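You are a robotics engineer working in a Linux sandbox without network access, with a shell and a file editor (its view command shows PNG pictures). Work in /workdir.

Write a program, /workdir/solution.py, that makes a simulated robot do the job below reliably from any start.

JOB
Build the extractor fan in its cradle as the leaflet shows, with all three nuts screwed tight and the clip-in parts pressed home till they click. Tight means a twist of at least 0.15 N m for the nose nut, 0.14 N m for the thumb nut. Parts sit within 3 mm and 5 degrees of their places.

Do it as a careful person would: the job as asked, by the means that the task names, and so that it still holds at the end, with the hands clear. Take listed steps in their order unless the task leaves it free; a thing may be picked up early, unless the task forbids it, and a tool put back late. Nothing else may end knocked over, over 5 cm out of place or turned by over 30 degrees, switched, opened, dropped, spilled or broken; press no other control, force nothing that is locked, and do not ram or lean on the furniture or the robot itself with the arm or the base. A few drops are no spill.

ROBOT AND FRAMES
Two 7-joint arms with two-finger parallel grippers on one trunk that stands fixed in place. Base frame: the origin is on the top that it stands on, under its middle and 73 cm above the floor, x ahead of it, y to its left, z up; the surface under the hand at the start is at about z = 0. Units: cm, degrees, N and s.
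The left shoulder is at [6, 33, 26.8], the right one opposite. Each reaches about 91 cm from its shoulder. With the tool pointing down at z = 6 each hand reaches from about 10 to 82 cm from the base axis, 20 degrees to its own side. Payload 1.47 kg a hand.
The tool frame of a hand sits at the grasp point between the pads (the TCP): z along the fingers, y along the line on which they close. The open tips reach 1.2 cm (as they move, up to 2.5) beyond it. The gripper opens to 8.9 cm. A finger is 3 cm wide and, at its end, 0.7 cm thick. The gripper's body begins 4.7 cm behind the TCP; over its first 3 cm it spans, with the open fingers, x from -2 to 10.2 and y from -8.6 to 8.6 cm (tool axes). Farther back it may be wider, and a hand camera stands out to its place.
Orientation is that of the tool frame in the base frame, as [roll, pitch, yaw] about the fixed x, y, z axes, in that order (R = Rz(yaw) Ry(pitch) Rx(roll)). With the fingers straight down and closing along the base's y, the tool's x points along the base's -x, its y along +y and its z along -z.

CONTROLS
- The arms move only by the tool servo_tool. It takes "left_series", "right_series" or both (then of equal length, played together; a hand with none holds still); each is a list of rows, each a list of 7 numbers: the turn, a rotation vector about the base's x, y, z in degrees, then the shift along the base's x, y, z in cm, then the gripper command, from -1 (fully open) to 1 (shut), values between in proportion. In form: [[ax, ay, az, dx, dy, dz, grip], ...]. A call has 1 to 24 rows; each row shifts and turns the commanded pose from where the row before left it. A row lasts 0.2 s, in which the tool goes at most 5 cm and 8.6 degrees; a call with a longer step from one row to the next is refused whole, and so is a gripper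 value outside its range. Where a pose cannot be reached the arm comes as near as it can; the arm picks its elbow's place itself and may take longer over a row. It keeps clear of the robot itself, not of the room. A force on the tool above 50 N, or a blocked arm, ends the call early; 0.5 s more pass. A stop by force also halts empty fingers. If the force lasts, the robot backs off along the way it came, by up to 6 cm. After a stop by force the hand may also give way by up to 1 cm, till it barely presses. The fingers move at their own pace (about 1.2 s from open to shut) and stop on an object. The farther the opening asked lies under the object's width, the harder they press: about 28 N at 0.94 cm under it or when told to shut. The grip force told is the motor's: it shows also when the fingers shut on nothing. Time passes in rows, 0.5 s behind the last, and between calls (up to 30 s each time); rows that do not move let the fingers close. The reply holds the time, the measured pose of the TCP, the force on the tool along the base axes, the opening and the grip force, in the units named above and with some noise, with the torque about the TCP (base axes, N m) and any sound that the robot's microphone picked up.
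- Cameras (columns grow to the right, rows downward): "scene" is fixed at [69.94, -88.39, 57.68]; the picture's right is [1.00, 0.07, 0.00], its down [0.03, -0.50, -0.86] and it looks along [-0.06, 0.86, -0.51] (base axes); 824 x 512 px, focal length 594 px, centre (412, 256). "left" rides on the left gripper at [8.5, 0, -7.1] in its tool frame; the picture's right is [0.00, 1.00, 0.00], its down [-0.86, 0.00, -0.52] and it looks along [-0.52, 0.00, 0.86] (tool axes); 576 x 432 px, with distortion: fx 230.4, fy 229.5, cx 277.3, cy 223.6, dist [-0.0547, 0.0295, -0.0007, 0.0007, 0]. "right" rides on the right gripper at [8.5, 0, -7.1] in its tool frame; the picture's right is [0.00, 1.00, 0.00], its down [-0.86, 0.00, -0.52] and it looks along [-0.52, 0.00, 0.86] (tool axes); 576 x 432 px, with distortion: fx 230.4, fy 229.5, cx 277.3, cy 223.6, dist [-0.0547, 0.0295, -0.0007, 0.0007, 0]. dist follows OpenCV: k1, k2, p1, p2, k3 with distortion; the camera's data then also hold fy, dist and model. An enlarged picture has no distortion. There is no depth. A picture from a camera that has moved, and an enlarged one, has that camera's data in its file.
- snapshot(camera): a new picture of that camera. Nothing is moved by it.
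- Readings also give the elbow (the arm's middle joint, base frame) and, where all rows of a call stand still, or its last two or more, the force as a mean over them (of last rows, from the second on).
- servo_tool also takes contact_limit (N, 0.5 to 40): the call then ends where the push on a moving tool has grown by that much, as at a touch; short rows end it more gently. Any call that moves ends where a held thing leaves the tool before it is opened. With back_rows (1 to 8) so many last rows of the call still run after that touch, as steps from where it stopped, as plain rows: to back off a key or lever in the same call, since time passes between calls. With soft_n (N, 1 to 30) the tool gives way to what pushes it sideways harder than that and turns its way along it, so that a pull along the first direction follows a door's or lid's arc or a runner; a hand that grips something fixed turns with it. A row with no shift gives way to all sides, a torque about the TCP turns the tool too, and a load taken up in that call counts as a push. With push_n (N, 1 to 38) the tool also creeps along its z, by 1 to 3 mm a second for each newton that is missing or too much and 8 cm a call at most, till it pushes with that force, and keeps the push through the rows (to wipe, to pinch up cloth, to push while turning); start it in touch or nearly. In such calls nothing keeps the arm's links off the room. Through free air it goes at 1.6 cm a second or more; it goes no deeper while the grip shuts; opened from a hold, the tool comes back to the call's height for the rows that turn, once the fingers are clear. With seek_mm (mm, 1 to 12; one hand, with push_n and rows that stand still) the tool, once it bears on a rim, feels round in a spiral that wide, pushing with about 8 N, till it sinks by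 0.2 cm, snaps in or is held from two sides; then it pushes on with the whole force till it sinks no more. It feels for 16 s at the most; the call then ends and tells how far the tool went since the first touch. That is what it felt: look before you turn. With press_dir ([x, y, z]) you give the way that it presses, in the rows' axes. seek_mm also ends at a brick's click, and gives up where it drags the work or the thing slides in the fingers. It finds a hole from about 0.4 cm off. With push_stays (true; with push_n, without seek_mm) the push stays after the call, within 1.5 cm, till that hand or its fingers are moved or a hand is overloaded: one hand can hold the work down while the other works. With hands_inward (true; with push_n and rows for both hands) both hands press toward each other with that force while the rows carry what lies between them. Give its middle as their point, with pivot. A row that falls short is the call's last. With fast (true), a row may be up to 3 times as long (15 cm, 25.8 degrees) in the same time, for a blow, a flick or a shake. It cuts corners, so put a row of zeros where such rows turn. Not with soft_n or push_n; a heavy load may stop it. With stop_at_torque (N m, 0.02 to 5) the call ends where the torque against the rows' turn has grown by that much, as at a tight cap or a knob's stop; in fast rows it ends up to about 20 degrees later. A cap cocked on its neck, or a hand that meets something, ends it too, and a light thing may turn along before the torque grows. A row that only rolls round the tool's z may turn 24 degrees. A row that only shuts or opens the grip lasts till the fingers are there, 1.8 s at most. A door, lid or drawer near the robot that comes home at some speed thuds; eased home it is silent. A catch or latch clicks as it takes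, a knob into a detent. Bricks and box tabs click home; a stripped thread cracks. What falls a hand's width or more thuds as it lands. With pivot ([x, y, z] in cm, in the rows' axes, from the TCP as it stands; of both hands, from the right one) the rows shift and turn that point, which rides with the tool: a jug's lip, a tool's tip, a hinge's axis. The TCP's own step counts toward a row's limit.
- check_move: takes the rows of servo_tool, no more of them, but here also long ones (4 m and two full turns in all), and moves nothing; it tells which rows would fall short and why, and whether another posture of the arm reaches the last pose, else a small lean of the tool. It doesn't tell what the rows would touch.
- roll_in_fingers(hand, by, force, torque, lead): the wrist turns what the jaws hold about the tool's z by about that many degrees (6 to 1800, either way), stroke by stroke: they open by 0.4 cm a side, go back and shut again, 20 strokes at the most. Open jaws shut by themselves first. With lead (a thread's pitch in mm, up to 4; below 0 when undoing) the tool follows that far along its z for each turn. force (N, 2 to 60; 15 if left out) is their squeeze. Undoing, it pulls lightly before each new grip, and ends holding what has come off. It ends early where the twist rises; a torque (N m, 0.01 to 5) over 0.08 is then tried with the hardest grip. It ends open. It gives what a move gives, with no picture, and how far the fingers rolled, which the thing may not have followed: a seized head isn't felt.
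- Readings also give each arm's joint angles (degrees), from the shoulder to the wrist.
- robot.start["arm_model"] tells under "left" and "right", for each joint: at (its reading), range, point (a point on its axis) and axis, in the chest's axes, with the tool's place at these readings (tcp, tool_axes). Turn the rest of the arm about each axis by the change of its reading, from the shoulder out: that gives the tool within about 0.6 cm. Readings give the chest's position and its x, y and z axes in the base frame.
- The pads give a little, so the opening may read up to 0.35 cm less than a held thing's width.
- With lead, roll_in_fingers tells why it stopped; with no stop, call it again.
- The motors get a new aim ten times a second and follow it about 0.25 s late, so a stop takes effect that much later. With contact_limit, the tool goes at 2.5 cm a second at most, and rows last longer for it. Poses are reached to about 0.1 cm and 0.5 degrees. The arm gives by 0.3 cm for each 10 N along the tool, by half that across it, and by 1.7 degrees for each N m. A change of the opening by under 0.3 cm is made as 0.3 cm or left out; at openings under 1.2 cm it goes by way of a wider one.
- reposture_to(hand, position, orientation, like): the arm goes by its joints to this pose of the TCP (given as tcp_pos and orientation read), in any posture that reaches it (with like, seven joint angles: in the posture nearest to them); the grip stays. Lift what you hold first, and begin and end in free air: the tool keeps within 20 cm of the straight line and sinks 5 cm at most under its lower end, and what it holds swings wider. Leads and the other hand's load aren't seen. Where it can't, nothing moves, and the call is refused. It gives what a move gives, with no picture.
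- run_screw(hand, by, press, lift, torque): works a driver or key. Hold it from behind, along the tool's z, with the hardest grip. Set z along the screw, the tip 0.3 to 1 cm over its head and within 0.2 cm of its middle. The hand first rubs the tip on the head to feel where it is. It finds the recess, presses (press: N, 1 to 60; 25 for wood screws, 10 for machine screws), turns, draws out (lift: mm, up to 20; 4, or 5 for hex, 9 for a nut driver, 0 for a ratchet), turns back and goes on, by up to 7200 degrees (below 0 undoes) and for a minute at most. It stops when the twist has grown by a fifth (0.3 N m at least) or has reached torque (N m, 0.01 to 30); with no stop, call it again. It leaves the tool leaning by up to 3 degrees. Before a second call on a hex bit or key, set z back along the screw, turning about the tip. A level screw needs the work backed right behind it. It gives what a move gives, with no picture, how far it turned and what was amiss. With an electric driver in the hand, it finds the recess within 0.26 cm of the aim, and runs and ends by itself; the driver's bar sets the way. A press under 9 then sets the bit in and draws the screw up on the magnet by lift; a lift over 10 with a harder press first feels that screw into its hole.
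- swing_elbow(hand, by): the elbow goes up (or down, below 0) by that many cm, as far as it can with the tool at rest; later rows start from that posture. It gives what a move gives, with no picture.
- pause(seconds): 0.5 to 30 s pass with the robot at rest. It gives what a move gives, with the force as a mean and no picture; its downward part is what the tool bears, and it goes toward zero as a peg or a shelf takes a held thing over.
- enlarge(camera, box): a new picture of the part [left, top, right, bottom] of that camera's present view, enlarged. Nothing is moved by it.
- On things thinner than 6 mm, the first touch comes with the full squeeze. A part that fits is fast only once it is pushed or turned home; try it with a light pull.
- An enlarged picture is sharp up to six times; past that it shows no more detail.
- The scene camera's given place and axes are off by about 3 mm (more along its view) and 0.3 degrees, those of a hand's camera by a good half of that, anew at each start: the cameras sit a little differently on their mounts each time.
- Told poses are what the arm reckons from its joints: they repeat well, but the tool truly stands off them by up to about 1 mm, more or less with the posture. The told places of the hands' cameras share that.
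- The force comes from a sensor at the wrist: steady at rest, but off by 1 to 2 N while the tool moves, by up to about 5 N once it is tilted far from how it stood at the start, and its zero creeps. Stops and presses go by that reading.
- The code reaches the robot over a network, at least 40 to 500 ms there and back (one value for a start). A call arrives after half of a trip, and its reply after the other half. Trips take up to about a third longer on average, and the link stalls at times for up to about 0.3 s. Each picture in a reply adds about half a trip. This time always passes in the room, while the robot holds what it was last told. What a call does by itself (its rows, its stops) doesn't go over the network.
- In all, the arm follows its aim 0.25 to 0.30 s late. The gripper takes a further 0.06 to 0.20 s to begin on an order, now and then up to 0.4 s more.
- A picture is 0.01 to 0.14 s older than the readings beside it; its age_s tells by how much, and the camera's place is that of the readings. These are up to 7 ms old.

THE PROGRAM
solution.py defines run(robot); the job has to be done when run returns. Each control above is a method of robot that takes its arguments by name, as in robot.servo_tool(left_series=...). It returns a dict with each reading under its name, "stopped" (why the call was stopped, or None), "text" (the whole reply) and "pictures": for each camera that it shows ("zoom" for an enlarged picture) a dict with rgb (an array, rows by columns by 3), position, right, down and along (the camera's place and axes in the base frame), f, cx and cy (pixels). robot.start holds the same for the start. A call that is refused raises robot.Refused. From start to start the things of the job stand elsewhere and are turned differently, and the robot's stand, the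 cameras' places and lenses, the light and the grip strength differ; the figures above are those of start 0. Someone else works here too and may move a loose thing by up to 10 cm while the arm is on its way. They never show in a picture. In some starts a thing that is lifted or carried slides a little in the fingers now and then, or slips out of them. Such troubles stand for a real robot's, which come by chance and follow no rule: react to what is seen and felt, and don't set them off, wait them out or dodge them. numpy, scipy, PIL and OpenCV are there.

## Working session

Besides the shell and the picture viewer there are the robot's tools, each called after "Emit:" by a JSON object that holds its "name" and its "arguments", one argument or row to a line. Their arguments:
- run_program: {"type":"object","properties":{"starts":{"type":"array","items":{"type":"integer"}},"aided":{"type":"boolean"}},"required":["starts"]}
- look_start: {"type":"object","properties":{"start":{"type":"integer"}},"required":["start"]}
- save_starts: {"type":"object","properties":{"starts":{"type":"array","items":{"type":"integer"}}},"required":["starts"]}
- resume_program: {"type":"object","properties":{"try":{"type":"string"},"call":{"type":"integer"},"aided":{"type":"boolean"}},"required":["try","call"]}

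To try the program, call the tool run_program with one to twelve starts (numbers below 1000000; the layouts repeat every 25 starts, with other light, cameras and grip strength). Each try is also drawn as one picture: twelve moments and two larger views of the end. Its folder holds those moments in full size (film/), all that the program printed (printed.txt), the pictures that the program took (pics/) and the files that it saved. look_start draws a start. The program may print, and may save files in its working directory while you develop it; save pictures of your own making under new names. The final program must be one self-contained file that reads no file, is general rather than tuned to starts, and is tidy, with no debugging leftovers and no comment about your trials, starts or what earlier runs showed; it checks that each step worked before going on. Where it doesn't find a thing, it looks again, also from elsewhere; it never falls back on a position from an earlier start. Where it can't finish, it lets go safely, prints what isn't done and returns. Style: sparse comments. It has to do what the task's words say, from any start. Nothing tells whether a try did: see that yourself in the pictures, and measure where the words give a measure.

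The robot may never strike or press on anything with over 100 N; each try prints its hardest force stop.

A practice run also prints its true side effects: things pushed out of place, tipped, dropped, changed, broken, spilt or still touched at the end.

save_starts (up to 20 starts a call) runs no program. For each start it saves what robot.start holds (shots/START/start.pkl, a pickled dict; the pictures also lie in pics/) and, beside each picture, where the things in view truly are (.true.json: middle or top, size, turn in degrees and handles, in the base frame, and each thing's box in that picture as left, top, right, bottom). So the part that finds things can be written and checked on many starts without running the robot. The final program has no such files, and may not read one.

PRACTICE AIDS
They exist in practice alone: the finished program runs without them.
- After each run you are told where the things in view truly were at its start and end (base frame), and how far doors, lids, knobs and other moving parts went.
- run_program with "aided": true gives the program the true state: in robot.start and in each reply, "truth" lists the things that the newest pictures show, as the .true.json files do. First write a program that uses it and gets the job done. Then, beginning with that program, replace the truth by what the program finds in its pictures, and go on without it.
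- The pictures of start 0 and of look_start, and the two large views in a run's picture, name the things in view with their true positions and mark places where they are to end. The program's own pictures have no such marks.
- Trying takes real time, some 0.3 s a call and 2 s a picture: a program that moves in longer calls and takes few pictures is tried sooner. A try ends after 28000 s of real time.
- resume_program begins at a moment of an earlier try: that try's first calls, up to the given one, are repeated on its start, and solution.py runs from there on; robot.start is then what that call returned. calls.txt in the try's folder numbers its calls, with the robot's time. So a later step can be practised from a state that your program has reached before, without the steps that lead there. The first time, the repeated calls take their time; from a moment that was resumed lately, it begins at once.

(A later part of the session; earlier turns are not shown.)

```bash
cd /workdir && cat src/a_geo.py src/c_vision.py
```

```text
"""Builds the extractor fan with two arms, from pictures of the hand cameras and by touch. Units: cm, degrees, N."""
from functools import lru_cache
from itertools import chain, islice, product

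import cv2
import numpy as np
from scipy.linalg import block_diag
from scipy.spatial.transform import Rotation

X, Y, Z = EYE = np.eye(3)
DOWN = np.diag([-1.0, 1.0, -1.0])
CORNERS = np.array(list(product((-1, 1), repeat=3)), float)


# ---------------------------------------------------------------- geometry

def turn(axis, degrees):
    return Rotation.from_rotvec(np.radians(degrees) * np.asarray(axis, float)).as_matrix()


def turn_between(a, b):
    """Rotation vector, in radians, that takes orientation a to b."""
    return Rotation.from_matrix(b @ a.T).as_rotvec()


def length(v):
    return np.linalg.norm(v, axis=-1)


def unit(v):
    return v / np.maximum(length(v), 1e-9)[..., None]


def angle(a, b):
    return float(np.degrees(np.arccos(np.clip(unit(a) @ unit(b), -1, 1))))


def wrap(a, period=360.0):
    return (a + period / 2) % period - period / 2


class Pose:
    def __init__(self, p=(0, 0, 0), R=EYE):
        self.p, self.R = np.array(p, float), np.array(R, float)

    def __call__(self, points):
        return np.asarray(points, float) @ self.R.T + self.p

    def __mul__(self, other):
        return Pose(self(other.p), self.R @ other.R)

    def local(self, points):
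        return (np.asarray(points, float) - self.p) @ self.R

    def inv(self):
        return Pose(-self.p @ self.R, self.R.T)

    def shifted(self, by):
        return Pose(self.p + by, self.R)

    def nudged(self, step):
        return Pose(self.p + step[:3], Rotation.from_rotvec(step[3:]).as_matrix() @ self.R)

    def step_to(self, other):
        return np.r_[other.p - self.p, turn_between(self.R, other.R)]

    @property
    def yaw(self):
        return float(np.degrees(np.arctan2(self.R[1, 0] - self.R[0, 1], self.R[0, 0] + self.R[1, 1])))

    @property
    def tilt(self):
        return angle(self.R[:, 2], Z)


class Blocks:
    """Oriented boxes that stand in for a body when clearance or line of sight is checked."""

    def __init__(self, mid=(), half=(), axes=None):
        self.mid, self.half = np.reshape(mid, (-1, 3)), np.reshape(half, (-1, 3))
        self.axes = np.tile(EYE, (len(self.mid), 1, 1)) if axes is None else np.reshape(axes, (-1, 3, 3))

    @staticmethod
    def spanning(*spans):
        """Each span is (x0, x1, y0, y1, z0, z1)."""
        ends = np.reshape(spans, (-1, 3, 2)).astype(float)
        return Blocks(ends.mean(2), np.ptp(ends, axis=2) / 2)

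    @staticmethod
    def disc(r, z0, z1):
        return Blocks.spanning((-r, r, -0.41 * r, 0.41 * r, z0, z1)).around(0, 45, 90, 135)

    def around(self, *yaws):
        return sum((self.at(Pose(R=turn(Z, yaw))) for yaw in yaws), Blocks())

    def __add__(self, other):
        return Blocks(np.r_[self.mid, other.mid], np.r_[self.half, other.half], np.r_[self.axes, other.axes])

    def __getitem__(self, index):
        return Blocks(self.mid[index], self.half[index], self.axes[index])

    def at(self, pose):
        return Blocks(pose(self.mid), self.half, self.axes @ pose.R.T)

    def grown(self, by):
        return Blocks(self.mid, self.half + by, self.axes)

    @property
    def corners(self):
        return (self.mid[:, None] + (CORNERS * self.half[:, None]) @ self.axes).reshape(-1, 3)

    def distance(self, points):
        """From each point to each box."""
        local = np.einsum('bij,...bj->...bi', self.axes, points[..., None, :] - self.mid)
        return length(np.maximum(np.abs(local) - self.half, 0))

    def clearance(self, other, most=2.0):
        """The least gap between the two sets, by separating axes."""
        i, j = np.nonzero(other.distance(self.mid) - length(self.half)[:, None] < most)
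        if not len(i):
            return most
        a, b = self[i], other[j]
        crossed = np.cross(a.axes[:, :, None], b.axes[:, None]).reshape(-1, 9, 3) + 1e-7
        ways = unit(np.concatenate([a.axes, b.axes, crossed], 1))
        spread = sum(np.abs(ways @ s.axes.transpose(0, 2, 1)) @ s.half[..., None] for s in (a, b))
        return min(most, (np.abs(ways @ (a.mid - b.mid)[..., None]) - spread).max(1).min())

    def hide(self, eye, points):
        hidden = np.zeros(points.shape[:-1], bool)
        for mid, half, axes in zip(self.mid, self.half, self.axes):
            start, way = axes @ (eye - mid), (points - eye) @ axes.T + 1e-9
            a, b = (-half - start) / way, (half - start) / way
            hidden |= np.maximum(np.minimum(a, b).max(-1), 0) < np.minimum(np.maximum(a, b).min(-1), 1)
        return hidden


def box(hx, hy, z0, z1, x=0.0, y=0.0, cut=False, bevel=0.0, corner=0.0, edges=True):
    return dict(round=False, half=np.array([hx, hy, (z1 - z0) / 2]), mid=np.array([x, y, (z0 + z1) / 2]),
                cut=cut, bevel=bevel, corner=max(corner, bevel), edges=edges)


def rod(r, z0, z1, x=0.0, y=0.0, **more):
    return dict(box(r, r, z0, z1, x, y, **more), round=True)


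class Shape:
    """Boxes and upright cylinders, added or cut in turn, with sample points along the resulting edges."""
    RAY = 0.06 * np.arange(1, 19) ** 1.7

    def __init__(self, *solids, wires=(), step=0.15):
        self.solids = solids
        edges = [self._edges(s, step) for s in solids if s['edges']]
        edges += [((w[1:] + w[:-1]) / 2, unit(w[1:] - w[:-1]), 0 * w[1:], 0 * w[1:, 0], np.zeros(len(w) - 1, bool))
                  for w in wires]
        self.point, self.along, self.out, self.radius, self.smooth = (np.concatenate(a) for a in zip(*edges))

    def inside(self, points):
        result = np.zeros(points.shape[:-1], bool)
        for s in self.solids:
            d = np.abs(points - s['mid'])
            hit = d[..., 2] < s['half'][2]
            if s['round']:
                hit &= d[..., 0] ** 2 + d[..., 1] ** 2 < s['half'][0] ** 2
            else:
                hit &= (d[..., 0] < s['half'][0]) & (d[..., 1] < s['half'][1])
            result = result & ~hit if s['cut'] else result | hit
        return result

    def _edges(self, s, step):
        half, rows, sides = s['half'], [], []

        def spread(h, spare):
            h = max(h - spare, 0.01)
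            n = max(2, int(round(2 * h / step)))
            return (np.arange(n) + 0.5) * 2 * h / n - h
        if s['round']:
            n = max(12, int(2 * np.pi * half[0] / step))
            for a in np.arange(n) * 2 * np.pi / n:
                e = np.array([np.cos(a), np.sin(a), 0])
                rows += [(e * half[0] + k * half[2] * Z, np.cross(Z, e), e, Z) for k in (-1, 1)]
            if not s['cut'] and half[2] > step:
                sides = [z for z in spread(half[2], s['bevel']) if not self.inside(s['mid'] + [half[0] + 0.03, 0, z])]
        else:
            for i, j, k in product(range(3), (-1, 1), (-1, 1)):
                t, a, b = np.roll(EYE, -i, 0)
                rows += [(t * u + (a * j + b * k) * half, t, a, b)
                         for u in spread(half[i], s['corner' if i < 2 else 'bevel'])]
        p, t, a, b = (np.array(v) for v in zip(*rows))
        p = p + s['mid']
        quads = np.stack([a + b, a - b, b - a, -a - b], 1)
        filled = self.inside(p[:, None] + 0.02 * quads)
        keep = filled.sum(1) == 1
        out, t = -unit((quads * filled[..., None]).sum(1))[keep], t[keep]
        r = np.where(t[:, 2] > 0.5, s['corner'], s['bevel'])
        p = p[keep] - out * r[:, None] * 2 ** 0.5
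        if sides:
            c = np.repeat(s['mid'] + np.outer(sides, Z), 2, 0)
            p, t, r = np.r_[p, c], np.r_[t, np.tile(Z, (len(c), 1))], np.r_[r, np.full(len(c), half[0])]
            out = np.r_[out, np.tile([X, -X], (len(sides), 1))]
        return p, t, out, r, np.arange(len(p)) >= keep.sum()

    def underside(self, pose):
        """The lowest point across each edge."""
        return pose(self.point) - np.outer(self.radius * length(self.along @ pose.R[:2].T), Z)

    def seen_from(self, eye):
        """The edge points in view, their normals across the line of sight, and the edges' directions."""
        normal = unit(np.cross(self.along, self.point - eye))
        lean = (normal * self.out).sum(1)
        normal *= np.where(lean < 0, -1, 1)[:, None]
        outline = self.smooth | (np.abs(lean) > 0.707)
        point = self.point + self.radius[:, None] * np.where(outline[:, None], normal, self.out)
        lift = np.where(self.smooth[:, None], normal, self.out) * (0.02 + 0.42 * self.radius * ~self.smooth)[:, None]
        sight = unit(eye - point)
        hidden = self.inside((point + lift)[:, None] + sight[:, None] * self.RAY[:, None]).any(1)
        vague = (np.abs((sight * self.along).sum(1)) > 0.95) | (~outline & (self.radius > 0.16))
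        shown = ~hidden & ~vague
        return point[shown], normal[shown], self.along[shown]


# ---------------------------------------------------------------- vision

# Ranges of (blueness, greenness, brightness) against the mat's colour in the same picture.
TONES = {
    'white': ((-0.58, -0.22), (-0.1, 0.1), (0.35, 9)),
    'dark': ((-0.58, -0.2), (-0.1, 0.1), (-9, 0.35)),
    'chrome': ((-0.72, -0.2), (-0.1, 0.12), (-0.2, 9)),
    'orange': ((-9, -1.05), (-0.2, 0.27), (-0.6, 9)),
    'yellow': ((-9, -1.0), (0.27, 9), (-9, 9)),
    'red': ((-9, -0.6), (-9, -0.2), (-9, 9)),
    'green': ((-0.7, 9), (0.25, 9), (-9, 9)),
    'blue': ((0.17, 9), (-0.3, 0.08), (-9, 9)),
    'grey': ((-0.63, -0.25), (-0.1, 0.1), (-0.3, 9)),
}


def hues(rgb):
    r, g, b = np.moveaxis(np.log(rgb + 8), -1, 0)
    return np.stack([b - r, g - (r + b) / 2, (r + g + b) / 3], -1)


class View:
    """A picture, with the place of its camera and the blocks of the hand that stand in it."""

    def __init__(self, picture, hand=Blocks()):
        self.image = picture['rgb'].astype(np.float32)
        self.size = np.array(self.image.shape[1::-1])
        axes = np.array([picture[k] for k in ('right', 'down', 'along')], float).T
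        self.cam = Pose(picture['position'], Rotation.from_matrix(axes).as_matrix())
        self.f = np.array([picture['f'], picture.get('fy') or picture['f']])
        self.centre = np.array([picture['cx'], picture['cy']]) - 0.5
        self.dist = picture.get('dist')
        self.hand = hand
        self.mat = np.array([0.45, 0.0, 4.5])
        pixels = hues(self.image[::6, ::6]).reshape(-1, 3)
        for _ in range(3):
            alike = (np.abs(pixels - self.mat) < [0.17, 0.1, 1.0]).all(1)
            if alike.mean() > 0.03:
                self.mat = np.median(pixels[alike], 0)

    def project(self, points):
        q = self.cam.local(points)
        xy = q[..., :2] / np.maximum(q[..., 2:], 0.5)
        if self.dist is not None:
            k1, k2, p1, p2, _ = self.dist
            x, y = xy[..., 0], xy[..., 1]
            r2 = x * x + y * y
            g = 1 + k1 * r2 + k2 * r2 * r2
            xy = np.stack([x * g + 2 * p1 * x * y + p2 * (r2 + 2 * x * x),
                           y * g + 2 * p2 * x * y + p1 * (r2 + 2 * y * y)], -1)
        return xy * self.f + self.centre

    def pixel(self, point):
        return self.cam.local(point)[2] / self.f[0]

    def shows(self, points, others=Blocks()):
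        uv = self.project(points)
        return ((uv > 4) & (uv < self.size - 5)).all(-1) & ~(self.hand + others).hide(self.cam.p, points)

    def colours(self, points):
        uv = np.atleast_3d(self.project(points).astype(np.float32).T).T
        return cv2.remap(self.image, uv, None, cv2.INTER_LINEAR, borderMode=cv2.BORDER_REPLICATE).reshape(points.shape)

    def tone(self, name, points):
        """From 0 to 1: how well the picture's colour at these points fits the tone."""
        low, high = np.transpose(TONES[name])
        hue = hues(self.colours(points)) - self.mat
        return np.clip(np.minimum(hue - low, high - hue) / [0.12, 0.08, 0.2] + 0.5, 0, 1).min(-1)

    def unexplained(self, points, known):
        """Which points of a map fall on picture that neither the hand nor a known thing covers."""
        mask = np.ones(self.image.shape[:2], np.uint8)
        for corners in (self.hand + known).grown(0.1).corners.reshape(-1, 8, 3):
            if self.cam.local(corners)[:, 2].min() > 1:
                cv2.fillConvexPoly(mask, cv2.convexHull(np.round(self.project(corners)).astype(np.int32)), 0)
        return cv2.remap(mask, self.project(points).astype(np.float32), None, cv2.INTER_NEAREST) > 0

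    def profiles(self, shape, pose, reach, others):
        """Edge points in view, their normals, and the picture's contrast at distances s along those."""
        point, normal, along = shape.seen_from(pose.local(self.cam.p))
        shown = self.shows(pose(point), others)
        P, N, T = pose(point[shown]), normal[shown] @ pose.R.T, along[shown] @ pose.R.T
        if len(P) < 4:
            return P[:0], N[:0], np.arange(5.0), np.zeros((0, 5)), 1.0
        pixel = self.pixel(P.mean(0))
        ds = max(0.6 * pixel, reach / 10)
        n = max(4, int(np.ceil(reach / ds))) + 2
        line = P[:, None] + N[:, None] * (np.arange(-n, n + 1) * ds)[:, None]
        colour = sum(self.colours(line + T[:, None] * k * pixel) for k in (-1.5, 0, 1.5)) / 3
        slope = length(colour[:, 3:] + colour[:, 2:-1] - colour[:, 1:-2] - colour[:, :-3])
        return P, N, (np.arange(2 * n - 2) - n + 1.5) * ds, slope / (colour.mean((1, 2))[:, None] + 25), pixel

    def edges(self, shape, pose, reach, others):
        """Edge points in view, their normals, how far along those the picture shows the edge, weight and match."""
        P, N, s, slope, pixel = self.profiles(shape, pose, reach, others)
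        inner = slope[:, 1:-1]
        peak = (inner >= slope[:, 2:]) & (inner > slope[:, :-2])
        k = (np.minimum(inner, 0.5 + 0.1 * inner) * np.exp(-(s[1:-1] / s[-1]) ** 2) * peak).argmax(1)
        a, b, c = (slope[np.arange(len(P)), k + i] for i in range(3))
        offset = s[k + 1] + (s[1] - s[0]) * np.clip(0.5 * (a - c) / np.minimum(a - 2 * b + c, -1e-6), -0.5, 0.5)
        clear = np.clip((b - 0.04) / 0.15, 0, 1) * peak.any(1)
        weight = clear / (1 + (offset / (0.4 * reach + 0.5 * pixel)) ** 2) ** 2 / (0.04 + pixel) ** 2
        return P, N, offset, weight, clear * np.exp(-0.5 * (offset / (0.03 + 0.5 * pixel + 0.15 * reach)) ** 2)


def belief(shift, tilt, R=EYE, lever=0 * Z):
    """Information matrix for a pose that is known to these spreads (cm, degrees) along the axes R, at the lever's end."""
    axes = np.kron(np.eye(2), R.T) @ np.block([[EYE, np.cross(EYE, lever).T], [0 * EYE, EYE]])
    return axes.T @ np.diag(np.r_[np.ones(3) * shift, np.radians(np.ones(3) * tilt)] ** -2.0) @ axes


def slide(shape, pose, views, reach, others=Blocks(), plane=EYE[:2]):
    """Tries all shifts within reach in a plane and takes the one that puts the most contrast under the edges."""
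    steps = np.array([(a, b) for a, b in product(range(-10, 11), repeat=2) if a * a + b * b <= 104])
    shifts, votes = steps @ plane * reach / 10, 0
    for view in views:
        _, N, s, slope, _ = view.profiles(shape, pose, reach, others)
        k = np.clip(np.round((N @ shifts.T - s[0]) / (s[1] - s[0])), 0, len(s) - 1).astype(int)
        votes = votes + np.take_along_axis(np.tanh(slope / 0.4), k, 1).sum(0)
    return pose.shifted(shifts[np.argmax(votes * (1 - 0.005 * length(steps)))])


def fit(shape, pose, views, reaches, prior, others=Blocks(), anchor=None):
    """Draws a shape's edges onto the edges in the pictures. Gives the pose and the share of its edges that match."""
    anchor = anchor or pose
    for reach in reaches:
        H, g, match = prior.copy(), prior @ pose.step_to(anchor), []
        for view in views:
            P, N, offset, weight, matching = view.edges(shape, pose, reach, others)
            J = np.c_[N, np.cross(P - pose.p, N)]
            # Blur and glare make a thing look a little larger or smaller; that must not pass for distance.
            swell = weight @ J / (weight.sum() + (0.01 + 0.5 * view.pixel(pose.p)) ** -2)
            H, g, match = H + ((J - swell).T * weight) @ J, g + ((J - swell).T * weight) @ offset, match + list(matching)
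        pose = pose.nudged(np.linalg.solve(H, g))
    return pose, sum(match) / (len(match) + 5)


def best(fits):
    return max(fits, key=lambda f: f[1], default=(None, 0))


def fit_camera(pose, views, others):
    """From views of the housing with the hand turned different ways: its pose, and how the camera sits askew."""
    told, skew = [view.cam for view in views], np.zeros(6)
    level = Pose([*pose.p[:2], PLATE_HEIGHT], turn(Z, pose.yaw))
    prior = block_diag(belief([1, 1, 0.01], [0.3, 0.3, 5]), belief(0.2, 0.2))
    pose = slide(HOUSING.shape, level, views, 1.2, others)
    for reach in (0.6, 0.6, 0.5, 0.4, 0.3, 0.3, 0.2, 0.12, 0.08, 0.08):
        H, g = prior.copy(), prior @ np.r_[pose.step_to(level), -skew]
        for view in views:
            P, N, offset, weight, _ = view.edges(HOUSING.shape, pose, reach, others)
            J = np.c_[N, np.cross(P - pose.p, N), -N @ view.cam.R, -np.cross(P - view.cam.p, N) @ view.cam.R]
            H, g = H + (J.T * weight) @ J, g + (J.T * weight) @ offset
        step = np.linalg.solve(H, g)
        pose, skew = pose.nudged(step[:6]), skew + step[6:]
        for view, cam in zip(views, told):
            view.cam = cam * Pose().nudged(skew)
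    return pose, Pose().nudged(skew)


def marked_end(kind, pose, view, others):
    """1 where the screws, or the capacitor's print, show the pose's z to be the top, -1 the other way, 0 unseen."""
    hx, hy, hz = kind.handles[0][0].half[0]
    if kind is CAPACITOR:
        a, z = np.meshgrid(np.radians(np.arange(0, 360, 3)), np.arange(-0.6, 0.61, 0.03))
        out = np.stack([np.cos(a), np.sin(a), 0 * a], -1)
        points = pose(hx * out + (hz + z)[..., None] * Z)
        seen = view.shows(points, others) & (((out @ pose.R.T) * unit(view.cam.p - points)).sum(-1) > 0.35)
        red = view.colours(points)[..., 0]
        ink = seen.all(0) & (red < 0.75 * np.percentile(red, 75, axis=0))
        offset = z[ink].mean() if ink.sum() > 15 else 0
        return int(np.sign(offset)) if abs(offset) > 0.1 else 0
    for end in (1, -1):
        face = pose(np.stack(np.broadcast_arrays(np.linspace(-0.85, 0.85, 41)[:, None] * hx,
                                                 np.linspace(-0.5, 0.5, 9) * hy, hz + end * hz), -1))
        if angle(view.cam.p - face[20, 4], end * pose.R[:, 2]) < 68 and view.shows(face, others).mean() > 0.8:
            blueness = hues(view.colours(face))[..., 0]
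            screws = (blueness < np.percentile(blueness, 70) - 0.35).mean()
            return end if screws > 0.1 else -end if screws < 0.03 else 0
    return 0
```

```bash
cd /workdir && for s in 16 23 17; do echo "######## $s"; awk '/== step 4/,0' runs/031_start$s/log.txt | cut -c1-190 | head -75; done
```

```text
######## 16
== step 4 timer module call 247 t=428
  confirm timer module 0.86 [ 59.02 -38.95   1.88] [90.  -0.  11.2] [-0.02  0.02  0.07]
  top -2
t=437 timer module right slack 0.6 lean 0 -> [ 52.91 -44.31   1.8 ] [ 90.   -0.  -18.8]
  confirm timer module 0.89 [ 59.49 -41.36   1.81] [  90.     0.  -168.7] [-0.02  0.04 -0.08]
  top 1
  took timer module right 3.6 3.6
  hold 0.86 [ 0.17 -0.07  0.  ] [ 0.  -0.1 -0.1] | slid 0.89 [-0.   -0.08  0.2 ] [ 0.1 -2.7  0.2]
  down [-0.01 -0.05  0.01]
  confirm timer module 0.89 [ 52.99 -44.38   1.8 ] [ 90.    0.  -19.1] [ 0.08 -0.02 -0.01]
  top 1
t=467 timer module right slack 0.6 lean 55 -> [ 52.51 -45.49   1.2 ] [  0.    0.  -79.1]
  confirm timer module 0.89 [ 52.98 -44.3    1.81] [ 90.    0.  -18.8] [-0.02  0.08  0.01]
  top 1
  took timer module right 3.6 3.6
  hold 0.91 [-0.26 -0.05 -0.  ] [-0.1 -0.   0.3] | slid 0.92 [-0.13 -0.06 -0.12] [-0.4 -0.6  0.3]
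  down [ 0.02 -0.   -0.01]
  confirm timer module 0.89 [ 52.74 -45.47   1.19] [  0.    0.  -80.1] [ 0.21  0.02 -0.01]
  top 1
t=495 timer module right slack 0.6 lean 0 -> None
  confirm timer module 0.91 [ 52.75 -45.43   1.2 ] [  0.    0.  -79.5] [0.01 0.04 0.01]
  top 1
  took timer module right 1.19 1.2
  hold 0.87 [-0.04  0.05  0.  ] [ 0.2  0.  -0.3] | slid 0.87 [-0.    0.05 -0.04] [ 0.8  0.1 -0.3]
  base 0.9 [ 0.04  0.03 -0.04] [-0.15 -0.23 -0.08]
  lowered 0.65 of 0.8 [0.01 0.  ] [ 0.2  0.1 -0.2] [0.02 0.07 0.  ]
   pushed 12 [44.71 -3.11 11.41] [-0.8  0.1  7.7] [0.03 0.07 0.  ]
   pushed 12 [44.7  -3.12 11.38] [-0.8  0.7 11. ] [-0.02  0.05  0.01]
   pushed 26 [44.71 -3.14 11.22] [-0.3 -0.2 17.3] [-0.01  0.02  0.05]
   pushed 26 [44.66 -3.17 11.13] [-1.8 -0.4 23.8] [-0.01  0.    0.02]
    ['heard: snap']
   pushed 26 [44.67 -3.16 10.86] [ 2.2  2.6 19.2] [0.   0.01 0.  ]
  verify 0.49 [-0.03 -0.01  0.1 ] [ 1.1 -2.9  0.2]
TROUBLE the timer module does not sit in its place
found timer module 0.57 [41.47 -7.9   3.01] [ 87.4  70.8 178. ]
  confirm timer module 0.38 [41.73 -8.11  2.9 ] [ 103.3   75.1 -166.4] [ 0.26 -0.2  -0.11]
TROUBLE the timer module is not where it was
found timer module 0.63 [ 41.36 -24.05   1.47] [  80.3   -0.6 -179.8]
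  confirm timer module 0.28 [ 41.41 -23.98   1.45] [  71.7   -1.3 -179.3] [ 0.06  0.07 -0.01]
TROUBLE the timer module is not where it was
found timer module 0.65 [ 41.07 -23.75   2.46] [ 103.2    0.6 -179.8]
  confirm timer module 0.47 [ 41.06 -23.71   2.1 ] [ 109.5    1.4 -179.2] [-0.01  0.05 -0.36]
  top 0
t=584 front frame right slack 0.6 lean 0 -> [47.28 11.49  1.2 ] [0.  0.  0.1]
  confirm front frame 0.96 [ 47.38 -29.48   1.23] [-0.  -0.1  0.2] [0.01 0.01 0.03]
  took front frame right 1.8 1.8
  hold 0.95 [-0.01  0.06  0.  ] [-0.   0.1 -0.2] | slid 0.95 [-0.01  0.06  0.01] [-0.   0.1 -0.2]
  down [0.04 0.02 0.01]
  confirm front frame 0.95 [47.35 11.55  1.22] [-0.1 -0.1  0. ] [0.03 0.01 0.02]
t=612 timer module right slack 0.6 lean 5 -> [ 50.45 -34.25   1.8 ] [90.  -0.   0.6]
  confirm timer module 0.02 [ 41.09 -23.8    1.8 ] [  90.    -0.  -179.1] [ 0.03 -0.09 -0.29]
TROUBLE the timer module is not where it was
found timer module 0.63 [ 42.83 -16.87   1.99] [ 81.2   2.4 178.6]
  confirm timer module 0.47 [ 42.97 -16.64   1.8 ] [  90.     0.  -176.6] [ 0.14  0.23 -0.18]
  top 0
TROUBLE no hand gets at the timer module
found timer module 0.54 [41.58 -8.07  2.95] [ 101.5   76.5 -167.5]
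found timer module 0.32 [57.66 29.23  0.75] [ 5.  -1.1 90.1]
found timer module 0.68 [53.55  3.58  1.35] [  97.9  -17.8 -179.8]
  confirm timer module 0.44 [53.33  3.49  1.36] [102.9 -21.1 176.5] [-0.22 -0.08  0.  ]
TROUBLE the timer module is not where it was
######## 23
== step 4 timer module call 228 t=407
  confirm timer module 0.89 [ 36.51 -44.8    1.79] [ 90.   -0.  124.8] [ 0.05 -0.01 -0.02]
  top 2
t=415 timer module right slack 0.6 lean 0 -> [ 60.77 -44.39   1.8 ] [ 90.   -0.  -25.2]
  confirm timer module 0.88 [ 36.51 -44.78   1.79] [ 90.  -0. 124.] [-0.    0.01 -0.  ]
  top 0
  took timer module right 2.47 2.5
  hold 0.84 [-0.08 -0.12 -0.  ] [-0.   0.1  0.3] | slid 0.86 [ 0.   -0.13 -0.1 ] [0.3 1.4 0.5]
  down [ 0.03  0.01 -0.01]
  confirm timer module 0.9 [ 60.77 -44.44   1.79] [ 90.    0.  -24.7] [-0.03 -0.05 -0.  ]
  top 0
t=445 timer module right slack 0.6 lean 55 -> [ 60.24 -45.52   1.2 ] [  0.    0.  -54.8]
  confirm timer module 0.89 [ 60.72 -44.41   1.8 ] [ 90.   -0.  -24.7] [-0.04  0.03  0.  ]
  top 0
  took timer module right 3.61 3.6
  hold 0.9 [-0.05 -0.04  0.  ] [ 0.  -0.   0.1] | slid 0.85 [ 0.03 -0.05 -0.1 ] [0.  0.3 0.2]
  down [ 0.1  -0.03  0.17]
    stopped: servo_tool stopped in row 2 (right hand): the arm was blocked (upper arm on something outside); the commanded pose is now the measured one
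    stopped: servo_tool stopped in row 2 (right hand): the arm was blocked (upper arm on something outside); the commanded pose is now the measured one
    stopped: servo_tool stopped in row 1 (right hand): the arm was blocked (upper arm on something outside); the commanded pose is now the measured one
  confirm timer module 0.93 [ 60.36 -45.58   1.19] [  0.    0.  -54.6] [ 0.03 -0.03 -0.01]
  top 0
t=477 timer module right slack 0.6 lean 0 -> None
  confirm timer module 0.9 [ 60.4  -45.51   1.19] [ -0.   -0.  -55.5] [0.03 0.06 0.  ]
  top 1
  took timer module right 1.22 1.2
  hold 0.75 [ 0.04 -0.12  0.  ] [ 0.  -0.   0.3] | slid 0.82 [-0.   -0.14  0.05] [ 0.2 -0.   1. ]
  base 0.86 [-0.04 -0.04 -0.05] [-0.12 -0.12 -0.02]
  lowered 0.79 of 0.8 [-0.05  0.02] [-0.5  0.6 -0.4] [0.   0.07 0.01]
   pushed 11 [44.66 -3.17 11.5 ] [-0.1  1.6  5.5] [0.06 0.04 0.02]
   pushed 11 [44.67 -3.18 11.43] [-0.7  0.5 10.1] [0.03 0.07 0.01]
  firmer 0.61 [-0.07 -0.  ]
   pushed 12 [44.67 -3.18 11.4 ] [-1.5 -0.1 12. ] [0.03 0.08 0.01]
   pushed 26 [44.64 -3.2  11.24] [-1.   0.7 18.6] [-0.01  0.07  0.02]
    ['heard: snap']
   pushed 26 [44.62 -3.22 10.86] [ 1.6  1.7 19.1] [-0.05 -0.02  0.02]
  verify 0.46 [-0.03 -0.01  0.09] [ 0.9 -2.5  0.1]
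TROUBLE the timer module does not sit in its place
found timer module 0.64 [42.07 -0.15  1.35] [81.8  8.7 90.4]
  confirm timer module 0.39 [42.2  -0.15  1.3 ] [79.2 12.4 90. ] [ 0.13 -0.   -0.05]
TROUBLE the timer module is not where it was
found timer module 0.56 [ 42.82 -16.73   2.09] [109.4   4.1 177.1]
  confirm timer module 0.6 [ 42.86 -16.7    1.78] [ 90.    0.  179.1] [ 0.04  0.03 -0.31]
  top 1
TROUBLE no hand gets at the timer module
found timer module 0.36 [ 34.47 -29.75   0.21] [ 86.9   7.7 -12.8]
found timer module 0.63 [ 59.89 -22.14   1.64] [85.3  1.  89.1]
  confirm timer module 0.09 [ 59.96 -22.23   1.54] [78.6  3.6 89.7] [ 0.07 -0.09 -0.1 ]
TROUBLE the timer module is not where it was
found timer module 0.63 [ 62.8  -37.96   1.8 ] [  90.   -0. -180.]
  confirm timer module 0.42 [ 63.02 -38.27   1.8 ] [  90.    -0.  -179.6] [ 0.22 -0.31 -0.  ]
TROUBLE the timer module is not where it was
found timer module 0.59 [ 62.9  -34.75   1.8 ] [96.5 10.5 -0.6]
  confirm timer module 0.75 [ 62.89 -34.82   1.79] [96.6  8.3 -0.6] [-0.02 -0.07 -0.01]
  top 0
t=694 wiring cover right slack 0.6 lean 0 -> [48.28 11.48  1.2 ] [ 0.   0.  -0.1]
  confirm wiring cover 0.95 [ 62.25 -29.54   1.2 ] [-0.   0.  -0.1] [-0.02 -0.02 -0.01]
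  flipped 0.48
  took wiring cover right 4.67 4.7
  hold 0.93 [-0.03  0.01 -0.  ] [ 0.  -0.1 -0.3] | slid 0.92 [-0.01  0.01 -0.02] [ 0.  -0.  -0.3]
  down [0.05 0.04 0.04]
  confirm wiring cover 0.95 [48.31 11.59  1.2 ] [-0.  -0.  -0.2] [-0.02  0.07  0.  ]
t=723 timer module right slack 0.6 lean 8 -> [ 64.27 -35.28   1.8 ] [90.  -0.  -1.1]
  confirm timer module 0.0 [ 62.88 -34.76   1.8 ] [90.   0.  -3.6] [-0.01  0.07  0.01]
TROUBLE the timer module is not where it was
######## 17
== step 4 timer module call 233 t=427
  confirm timer module 0.9 [ 58.73 -39.35   1.8 ] [90.   0.   9.9] [-0.02 -0.    0.01]
  top 2
t=436 timer module right slack 0.6 lean 55 -> [ 44.35 -45.49   1.19] [  0.    0.  -80.1]
  confirm timer module 0.88 [ 58.72 -39.35   1.79] [90.   0.   9.6] [-0.02  0.   -0.01]
  top 0
  took timer module right 3.6 3.6
  hold 0.86 [-0.03 -0.01  0.  ] [-0.  -0.1  0.1] | slid 0.89 [-0.03 -0.02  0.02] [-0.1 -0.9  0. ]
  down [0.07 0.03 0.01]
  confirm timer module 0.89 [ 44.31 -45.53   1.18] [  0.   -0.  -79.3] [-0.11 -0.07 -0.01]
  top 1
t=466 timer module right slack 0.6 lean 0 -> None
  confirm timer module 0.92 [ 44.31 -45.53   1.19] [ -0.    0.  -80.5] [0.   0.01 0.01]
  top 1
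  took timer module right 1.2 1.2
  hold 0.76 [-0.05 -0.09  0.  ] [ 0.   0.  -0.2] | slid 0.76 [-0.   -0.12 -0.04] [-0.   0.3  0.5]
  base 0.88 [-0.04  0.01 -0.05] [ 0.01 -0.11  0.06]
  lowered 0.82 of 0.8 [-0.01 -0.02] [ 0.6 -0.5  0. ] [0.   0.04 0.  ]
   pushed 11 [44.66 -3.03 11.38] [ 0.  -0.7  6.6] [ 0.01  0.   -0.01]
   pushed 11 [44.65 -3.04 11.34] [ 0.1 -0.4  9.1] [-0.02 -0.03 -0.01]
   pushed 11 [44.65 -3.05 11.3 ] [-0.4 -0.9 10.7] [-0.03  0.02  0.  ]
  firmer 0.56 [-0.07 -0.04]
   pushed 26 [44.63 -3.08 11.16] [ 1.   0.2 17.4] [ 0.   -0.05 -0.01]
   pushed 26 [44.63 -3.06 11.05] [-1.7 -0.7 24.5] [0.02 0.06 0.  ]
  verify 0.49 [-0.02  0.   -0.14] [ 0.3 -0.9  0.6]
TROUBLE the timer module does not sit in its place
found timer module 0.63 [42.01 -0.05  1.47] [90.8  8.4 91. ]
  confirm timer module 0.43 [42.06 -0.03  1.56] [87.7  9.3 89.8] [0.05 0.01 0.09]
TROUBLE the timer module is not where it was
found timer module 0.54 [42.72  2.06  1.74] [56.6 -7.8  4. ]
found timer module 0.55 [ 53.47 -37.56   2.09] [ 114.3   -1.2 -178.6]
  confirm timer module 0.74 [ 53.41 -37.53   2.2 ] [ 116.5   -0.5 -179.6] [-0.06  0.04  0.11]
  top 0
t=631 front frame right slack 0.6 lean 0 -> [48.25 11.52  1.19] [0.  0.  0.1]
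  confirm front frame 0.95 [ 47.28 -29.49   1.2 ] [ 0. -0.  0.] [ 0.01 -0.03 -0.01]
  took front frame right 1.8 1.8
  hold 0.94 [-0.05 -0.04 -0.  ] [-0.2  0.1 -0.1] | slid 0.94 [-0.03 -0.05 -0.03] [-0.1  0.2 -0. ]
  down [ 0.06  0.   -0.02]
  confirm front frame 0.96 [48.3  11.53  1.19] [ 0.  -0.  -0.2] [-0.    0.05 -0.  ]
t=659 timer module right slack 0.6 lean 10 -> [ 53.94 -32.39   1.79] [ 90.   -0.  -29.4]
  confirm timer module 0.06 [ 53.44 -37.6    2.17] [ 121.2    0.4 -179.2] [ 0.03 -0.07 -0.03]
TROUBLE the timer module is not where it was
found timer module 0.62 [ 62.66 -21.45   1.79] [90.   0.  -0.1]
  confirm timer module 0.5 [ 62.66 -21.41   1.81] [88.4 -0.6  0.5] [0.01 0.04 0.02]
  top 1
t=692 wiring cover right slack 0.6 lean 0 -> [ 48.32 -29.48   1.19] [0. 0. 0.]
  confirm wiring cover 0.95 [ 62.27 -29.52   1.2 ] [-0.  0.  0.] [-0.01 -0.05 -0.01]
  flipped 0.47
  took wiring cover right 4.68 4.7
  hold 0.93 [ 0.02 -0.06 -0.  ] [-0.1  0.   0.3] | slid 0.93 [ 0.01 -0.05  0.02] [-0.2  0.   0.3]
  down [ 0.08 -0.01  0.02]
  confirm wiring cover 0.95 [ 48.4 -29.5   1.2] [-0.  -0.   0.1] [-0.    0.    0.01]
t=716 timer module right slack 0.6 lean 55 -> [ 60.31 -25.46   1.19] [   0.     0.  -118.9]
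  confirm timer module 0.05 [ 62.66 -21.31   1.79] [90.   0.   0.2] [-0.    0.1  -0.02]
TROUBLE the timer module is not where it was
found timer module 0.63 [ 48.27 -35.02   1.83] [110.9   0.1  90.2]
  confirm timer module 0.54 [ 48.27 -35.01   1.83] [111.   -1.   89.3] [ 0.01  0.01 -0.  ]
  top 0
t=748 wiring cover right slack 0.6 lean 0 -> [ 60.33 -35.46   1.19] [0.  0.  0.1]
  confirm wiring cover 0.94 [ 48.37 -29.53   1.21] [-0.  -0.   0.1] [-0.03 -0.03  0.01]
  took wiring cover right 4.64 4.7
  hold 0.86 [ 0.06 -0.12  0.  ] [-0.1  0.  -0. ] | slid 0.87 [ 0.01 -0.12  0.1 ] [-0.2  0.1 -0. ]
  down [ 0.01 -0.02  0.02]
  confirm wiring cover 0.95 [ 60.37 -35.51   1.2 ] [-0.   0.   0.1] [ 0.03 -0.03  0.  ]
t=778 timer module right slack 0.6 lean 1 -> [ 42.33 -40.74   1.79] [ 90.   -0.  179.5]
  confirm timer module 0.07 [ 48.27 -34.99   1.87] [110.8  -1.   89.3] [-0.    0.02  0.04]
TROUBLE the timer module is not where it was
found timer module 0.66 [ 59.84 -41.03   1.71] [ 94.1 -16.   -0.7]
  confirm timer module 0.72 [ 59.84 -40.76   1.71] [ 92.3 -15.1   0.2] [0.01 0.27 0.  ]
  top 0
t=796 wiring cover right slack 0.6 lean 0 -> [ 48.32 -30.48   1.19] [0.  0.  0.1]
  confirm wiring cover 0.94 [ 60.36 -35.51   1.2 ] [-0.   0.   0.1] [-0.01 -0.    0.01]
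  took wiring cover right 4.64 4.7
  hold 0.82 [ 0.01 -0.07 -0.  ] [-0.   0.1 -0.2] | slid 0.9 [ 0.01 -0.07 -0.05] [-0.2 -0.  -0.2]
  down [0.02 0.01 0.01]
```

```bash
cd /workdir && ls runs/031_start16/ | grep -i verify; ls runs/031_start17/ | grep -i verify; ls runs/031_start23 | grep verify; grep -h "verify" runs/031_start*/log.txt | awk '{print $2}' | sort -n | head -40 | tr '\n' ' '; for s in 13 14 15 18 19 20 21 22 24; do echo "## $s"; grep -E "verify|TROUBLE|== step|blocked" runs/031_start$s/log.txt | cut -c1-90 | awk '/== step/{printf "\n%s %s: ", $3, $4; next} {printf "%s | ", $0}' | sed 's/  */ /g' | cut -c1-260; done
```

```text
k003_verify_motor.jpg
k006_verify_hood.jpg
k009_verify_impeller.jpg
k013_verify_nut.jpg
k018_verify_module.jpg
k003_verify_motor.jpg
k006_verify_hood.jpg
k009_verify_impeller.jpg
k012_verify_nut.jpg
k016_verify_module.jpg
k003_verify_motor.jpg
k006_verify_hood.jpg
k007_verify_hood.jpg
k010_verify_impeller.jpg
k013_verify_nut.jpg
k018_verify_module.jpg
0.28 0.43 0.46 0.49 0.49 0.54 0.55 0.64 0.65 0.65 0.65 0.67 0.68 0.69 0.69 0.7 0.71 0.71 0.72 0.72 0.72 0.73 0.74 0.75 0.76 0.76 0.77 0.77 0.77 0.77 0.77 0.78 0.78 0.78 0.78 0.78 0.79 0.79 0.79 0.79 ## 13

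0 motor: verify 0.78 [ 0.01 -0.01 -0.04] [ 0.2 0.5 -0.4] | 
1 hood: verify 0.91 [-0.01 -0.02 0.08] [ 0.2 -0.5 -0.4] | 
2 impeller: verify 0.82 [ 0.02 -0.01 0.13] [ 0.2 -0.1 -0.7] | 
3 nose: verify 0.65 [-0. 0.01 -0.11] [ 0.1 1. -0. ] | 
4 timer: stopped: reposture_to stopped (right hand): the arm was blocked (upper arm on somethin | TROUBLE the right arm was stopped on its way | verify 0.76 [-0.03 -0.01 0.13] [ 1.3 -2.3 0.1] | 
5 capacitor: TROUBLE no hand gets at the capacitor | TROUBLE no hand gets at the capacitor | TROUBLE no hand gets at the capacitor | TROUBLE no hand gets at the capacitor | TROUBLE no hand gets at the capacitor | TROUBLE no hand gets at the capacitor | 
## 14

0 motor: verify 0.78 [-0. 0.05 -0.08] [-0.1 0.6 -1. ] | 
1 hood: TROUBLE the hood is not between the jaws | verify 0.93 [-0.01 -0.01 0.13] [-0. -0.6 -0.2] | verify 0.92 [-0. -0.03 0.08] [ 0.3 -0.6 -0.3] | 
2 impeller: verify 0.78 [ 0.05 -0.03 0.11] [ 0.4 0.1 -0.3] | 
3 nose: verify 0.72 [-0.01 -0.02 -0.02] [-0.3 1.2 0. ] | 
4 timer: TROUBLE the right arm was stopped on its way | TROUBLE the timer module is not where it was | TROUBLE no hand gets at the timer module | TROUBLE no hand gets at the timer module | TROUBLE the timer module is not where it was | TROUBLE the timer module
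## 15

0 motor: verify 0.81 [-0.03 -0.05 -0.04] [0.2 0.8 0.4] | 
1 hood: verify 0.94 [-0. 0.04 0.09] [-0.2 -0.7 0.1] | 
2 impeller: verify 0.83 [ 0.07 -0.06 0.1 ] [ 0.2 0.1 -0.6] | 
3 nose: verify 0.7 [ 0.01 -0.04 -0.05] [ 0.1 2.5 -0. ] | 
4 timer: verify 0.77 [-0.06 -0.01 0.08] [ 1.5 -1.5 -0.6] | 
5 capacitor: TROUBLE the jaws met something on their way to the front frame | verify 0.87 [0.01 0.02 0.02] [-0.9 -0.8 -0. ] | 
6 terminal: verify 0.28 [ 0.01 -0. 0.04] [ 0.9 0.5 -2.6] | TROUBLE the terminal block does not sit in its place | TROUBLE the terminal block is not to be seen | TROUBLE the terminal block is not where it was | TROUBLE the terminal block is not where it was | T
## 18

0 motor: verify 0.77 [ 0.01 -0.02 0.05] [ 0. 0.2 -0.2] | 
1 hood: verify 0.93 [-0.02 -0.04 0.05] [ 0.3 -0.8 0.1] | 
2 impeller: verify 0.8 [ 0.01 -0.07 0.09] [ 0.3 -0. -0.6] | 
3 nose: verify 0.69 [ 0. 0.02 -0.12] [-0.4 0.4 0. ] | 
4 timer: verify 0.64 [-0.04 -0.01 0.1 ] [ 1.9 -2.6 -0.2] | 
5 capacitor: verify 0.89 [-0.02 0.01 -0.04] [ 0.5 -1.1 -0. ] | 
6 terminal: verify 0.92 [-0.05 -0.01 0.15] [ 1.2 -0.6 -0.5] | 
7 wiring: verify 0.86 [-0.03 0.03 -0.02] [-0.3 -1.2 -0.2] | 
8 front: verify 0.91 [-0. 0.01 -0.01] [ 0.1 -0. 0.1] | 
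9 thumb: verify 0.79 [-0.04 -0.01 -0. ] [-0.2 -0.4 -0. ] | 
10 thumb: verify 0.81 [ 0.03 -0. 0.07] [-0.2 -0.1 -0. ] | 
11 pilot: verify 0.87 [-0.01 -0.01 0.07] [-0.4 0.2 0. ] | 
12 slat: verify 0.87 [ 0. -0.01 -0.08] [ 1.6 0.2 -0.1] | 
13 slat: verify 0.92 [-0.02 -0.02 -0.08] [ 1.3 -0.1 -0.2] | 
14 slat: verify 0.92 [-0.03 -0. -0.01] [-0.3 0.4 -0.1] | 
15 slat: verify 0.91 [-0. -0.01 -0.04] [ 0.7 -0. 0. ] | 
16 slat: TROUBLE the left arm was stopped on its way | verify 0.89 [-0.02 -0.01 0. ] [ 0.4 0.2 -0.1] | 
## 19

0 motor: verify 0.78 [ 0.01 0.04 -0.02] [-0. 0.5 -0.3] | 
1 hood: verify 0.91 [-0.05 -0.03 0.24] [ 0.3 0.2 -0.4] | 
2 impeller: verify 0.84 [-0. 0.01 0.08] [0.2 0.1 0.9] | 
3 nose: verify 0.65 [-0. -0.01 -0.29] [ 1.6 -1.6 -0. ] | 
4 timer: stopped: reposture_to stopped (right hand): the arm was blocked (upper arm on somethin | TROUBLE the right arm was stopped on its way | stopped: servo_tool stopped in row 2 (right hand): the arm was blocked (upper arm on s | TROUBLE the right arm was 
5 capacitor: verify 0.88 [-0.01 0.01 -0. ] [ 0.3 -0.5 -0. ] | 
6 terminal: verify 0.91 [-0.01 -0. 0.11] [ 1.6 -0.6 -1. ] | 
7 wiring: verify 0.8 [-0.02 0.04 0.03] [-0.5 -0.9 -0.3] | 
8 front: verify 0.9 [0.03 0.04 0.04] [-0.2 -0.1 -0.2] | 
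9 thumb: verify 0.81 [-0.01 0. -0.01] [-0.2 -0.2 0. ] | 
10 thumb: verify 0.82 [ 0. -0.01 0.08] [ 0.2 0.4 -0. ] | 
11 pilot: verify 0.87 [-0. -0. 0.] [-0.4 0. 0. ] | 
12 slat: verify 0.86 [-0. 0. -0.06] [ 0.4 0.1 -0.4] | 
13 slat: verify 0.93 [0.02 0. 0.1 ] [-0.2 0.3 -0.2] | 
14 slat: verify 0.9 [-0.05 -0.02 -0.13] [ 1.7 0.1 -0. ] | 
15 slat: verify 0.92 [-0.02 0.01 0.07] [-0.5 1.1 0.1] | 
16 slat: verify 0.87 [-0. -0.03 -0.14] [ 2.1 0.1 -0. ] | 
## 20

0 motor: verify 0.77 [ 0.01 -0.02 -0.07] [ 0.2 0.6 -0.2] | 
1 hood: verify 0.54 [-0.07 0.07 -0.08] [-1.3 -1.5 0.6] | verify 0.9 [-0.01 0.03 0.07] [-0.5 -0.4 -0. ] | 
2 impeller: verify 0.81 [0.01 0.01 0.11] [ 0.2 -0.1 -0.4] | 
3 nose: verify 0.74 [-0. 0.01 -0.02] [-0.4 2. -0. ] | 
4 timer: stopped: reposture_to stopped (right hand): the arm was blocked (upper arm on somethin | TROUBLE the right arm was stopped on its way | verify 0.65 [-0.03 -0.01 0.12] [ 1.7 -1.8 -0.5] | 
5 capacitor: verify 0.86 [ 0.01 -0.02 -0.03] [ 0.6 -0.5 0. ] | 
6 terminal: verify 0.89 [-0.01 0.01 0.06] [-1.1 -1.1 -0.6] | 
7 wiring: TROUBLE the wiring cover is not where it was | verify 0.86 [-0.03 0.02 0.17] [-0.7 -1.1 0.2] | 
8 front: verify 0.87 [0.02 0.09 0.02] [ 0. -0.3 -0.2] | 
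9 thumb: verify 0.81 [-0.05 0.01 0.11] [-0.1 -0.5 0. ] | 
10 thumb: verify 0.79 [ 0.02 0. -0.08] [ 0.5 1.3 -0. ] | 
11 pilot: stopped: reposture_to stopped (right hand): the arm was blocked (upper arm on somethin | TROUBLE the right arm was stopped on its way | stopped: servo_tool stopped in row 2 (right hand): the arm was blocked (upper arm on s | TROUBLE the right arm was
12 slat: verify 0.87 [-0.01 -0.02 -0.16] [ 2.3 -0.2 -0.2] | 
13 slat: verify 0.9 [-0.01 -0.02 -0.08] [ 1.1 -0.5 0.2] | 
14 slat: verify 0.9 [-0.01 -0.03 -0.09] [ 1.6 -0.3 0.1] | 
15 slat: verify 0.91 [0.01 0. 0.02] [-0.4 0.4 -0. ] | 
16 slat: TROUBLE the left arm was stopped on its way | verify 0.8 [-0.01 -0.01 -0.1 ] [ 1.2 -0.6 0.1] | 
## 21

0 motor: verify 0.79 [ 0.01 -0.03 0. ] [0. 0.6 0.3] | 
1 hood: verify 0.93 [-0.03 -0.01 0.09] [ 0.2 -0.7 0. ] | 
2 impeller: verify 0.77 [ 0.06 -0.04 0.07] [ 0.4 0.1 -0.4] | 
3 nose: verify 0.72 [0. 0.01 0.14] [ 1.7 -0.9 0. ] | 
4 timer: verify 0.67 [-0.05 -0. -0.05] [ 1.2 -1.9 -0.2] | 
5 capacitor: verify 0.85 [-0.02 0.02 -0.07] [ 0.2 -1.2 -0. ] | 
6 terminal: verify 0.93 [-0.01 -0. 0.05] [ 1. -0.4 0.9] | verify 0.91 [ 0. -0. -0.01] [ 0.6 -0.1 0.7] | 
7 wiring: verify 0.79 [-0.01 0.01 0.23] [-0.8 -1.1 0. ] | 
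8 front: verify 0.86 [ 0.08 0.01 -0.05] [-0.1 -0. -0.2] | 
9 thumb: verify 0.8 [-0.01 -0.01 0.05] [ 0.2 -0.4 0. ] | 
10 thumb: verify 0.79 [-0. -0.01 0.05] [ 0. -0.6 0. ] | 
11 pilot: verify 0.86 [ 0. -0.01 0.01] [-0. 0.3 -0. ] | 
12 slat: verify 0.92 [ 0.04 -0.01 0.05] [ 0.6 -0. -0.1] | 
13 slat: verify 0.93 [-0.02 -0.02 -0.14] [ 1.4 -0.2 0. ] | 
14 slat: verify 0.92 [-0. -0.02 -0.09] [ 1. 0.5 -0.1] | 
15 slat: verify 0.92 [-0.02 -0.02 -0.1 ] [ 1.5 0.3 -0.2] | 
16 slat: verify 0.83 [ 0.02 -0.02 -0.13] [ 1.3 -0.5 0.4] | 
## 22

0 motor: TROUBLE the left arm was stopped on its way | verify 0.81 [-0.02 0.05 0.03] [-0.1 0.9 -0.1] | 
1 hood: verify 0.92 [0.01 0. 0.08] [-0.1 -0.7 -0.2] | 
2 impeller: verify 0.78 [0.07 0.01 0.1 ] [ 0.2 -0.1 -0.2] | 
3 nose: TROUBLE the nose nut is not between the jaws | verify 0.71 [ 0.03 -0.01 0.07] [ 1.9 -1.2 0. ] | 
4 timer: verify 0.55 [-0.01 -0.01 0.07] [ 1.2 -1.5 0.2] | 
5 capacitor: verify 0.82 [0.02 0.02 0.05] [-1.3 -0.5 -0. ] | 
6 terminal: verify 0.9 [-0.01 -0.01 0.15] [ 1.5 -0.6 1.4] | 
7 wiring: verify 0.84 [-0.01 0.03 0.04] [-0.2 -0.7 0.1] | 
8 front: verify 0.88 [ 0.06 0.04 -0.02] [-0.1 0.1 -0.2] | 
9 thumb: verify 0.81 [-0.02 -0. 0.05] [-0.1 -0.5 -0. ] | 
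10 thumb: verify 0.79 [ 0.01 -0.01 0.01] [ 0.8 0.3 -0. ] | 
11 pilot: verify 0.83 [-0.01 -0.02 0.12] [-0.1 0.5 0. ] | 
12 slat: verify 0.82 [-0.01 0.01 0.04] [-0.3 -0.4 -0.1] | 
13 slat: verify 0.92 [-0.01 -0.02 -0.11] [ 0.7 0.3 -0. ] | 
14 slat: verify 0.92 [ 0.03 -0.02 -0.1 ] [ 0.9 0.1 -0. ] | 
15 slat: verify 0.94 [ 0.02 -0.01 -0.05] [-0. 0.1 -0. ] | 
16 slat: verify 0.81 [ 0.04 -0.02 -0.09] [ 1.4 -0.9 0.3] | verify 0.83 [-0.02 -0.02 -0.17] [ 1. -0.7 0.1] | stopped: servo_tool stopped in row 3 (left hand): the arm was blocked; the commanded p | verify 0.82 [0. 0. 0.04] [-0.1 -1.6 -0. ] | TROUBLE the slat ha
## 24

0 motor: verify 0.79 [-0.04 0.06 0.08] [-0.3 0.5 -0.2] | 
1 hood: verify 0.91 [ 0.05 -0.08 0.09] [ 0.4 -0.5 -0.2] | 
2 impeller: verify 0.82 [ 0.04 -0.06 0.09] [ 0.3 -0.1 -0.5] | 
3 nose: verify 0.72 [ 0.03 -0.04 -0.01] [-0.7 1.8 -0. ] | 
4 timer: verify 0.92 [ 0. -0.01 0.05] [ 1.4 -3.6 -0.7] | 
5 capacitor: verify 0.88 [-0.01 -0.01 0.02] [ 0.8 -0.7 0. ] | 
6 terminal: verify 0.92 [-0.01 -0. 0.12] [ 1.4 -0.6 -1.2] | 
7 wiring: verify 0.75 [-0.02 0.03 0.17] [-1.6 -0.9 -0.4] | 
8 front: verify 0.88 [ 0.07 -0.04 0. ] [ 0. -0.1 -0. ] | 
9 thumb: verify 0.77 [ 0.01 -0.01 0.02] [-0.3 0.7 0. ] | 
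10 thumb: verify 0.82 [0.01 0. 0.06] [ 0.2 0.1 -0. ] | 
11 pilot: verify 0.86 [ 0.02 -0.02 -0.17] [0.1 0.6 0. ] | 
12 slat: verify 0.81 [ 0.02 0.01 -0. ] [ 0.2 -0.1 -0.1] | 
13 slat: TROUBLE no hand gets at the slat | verify 0.9 [ 0.02 -0.02 -0.11] [ 1.2 0.1 -0.1] | 
14 slat: verify 0.92 [-0.03 -0. -0.03] [-0.3 0.4 -0.1] | 
15 slat: verify 0.91 [-0.02 -0. -0.02] [-0.3 1.1 -0.1] | 
16 slat: verify 0.8 [ 0. -0.02 -0.11] [ 1.2 0. -0. ] | 
```

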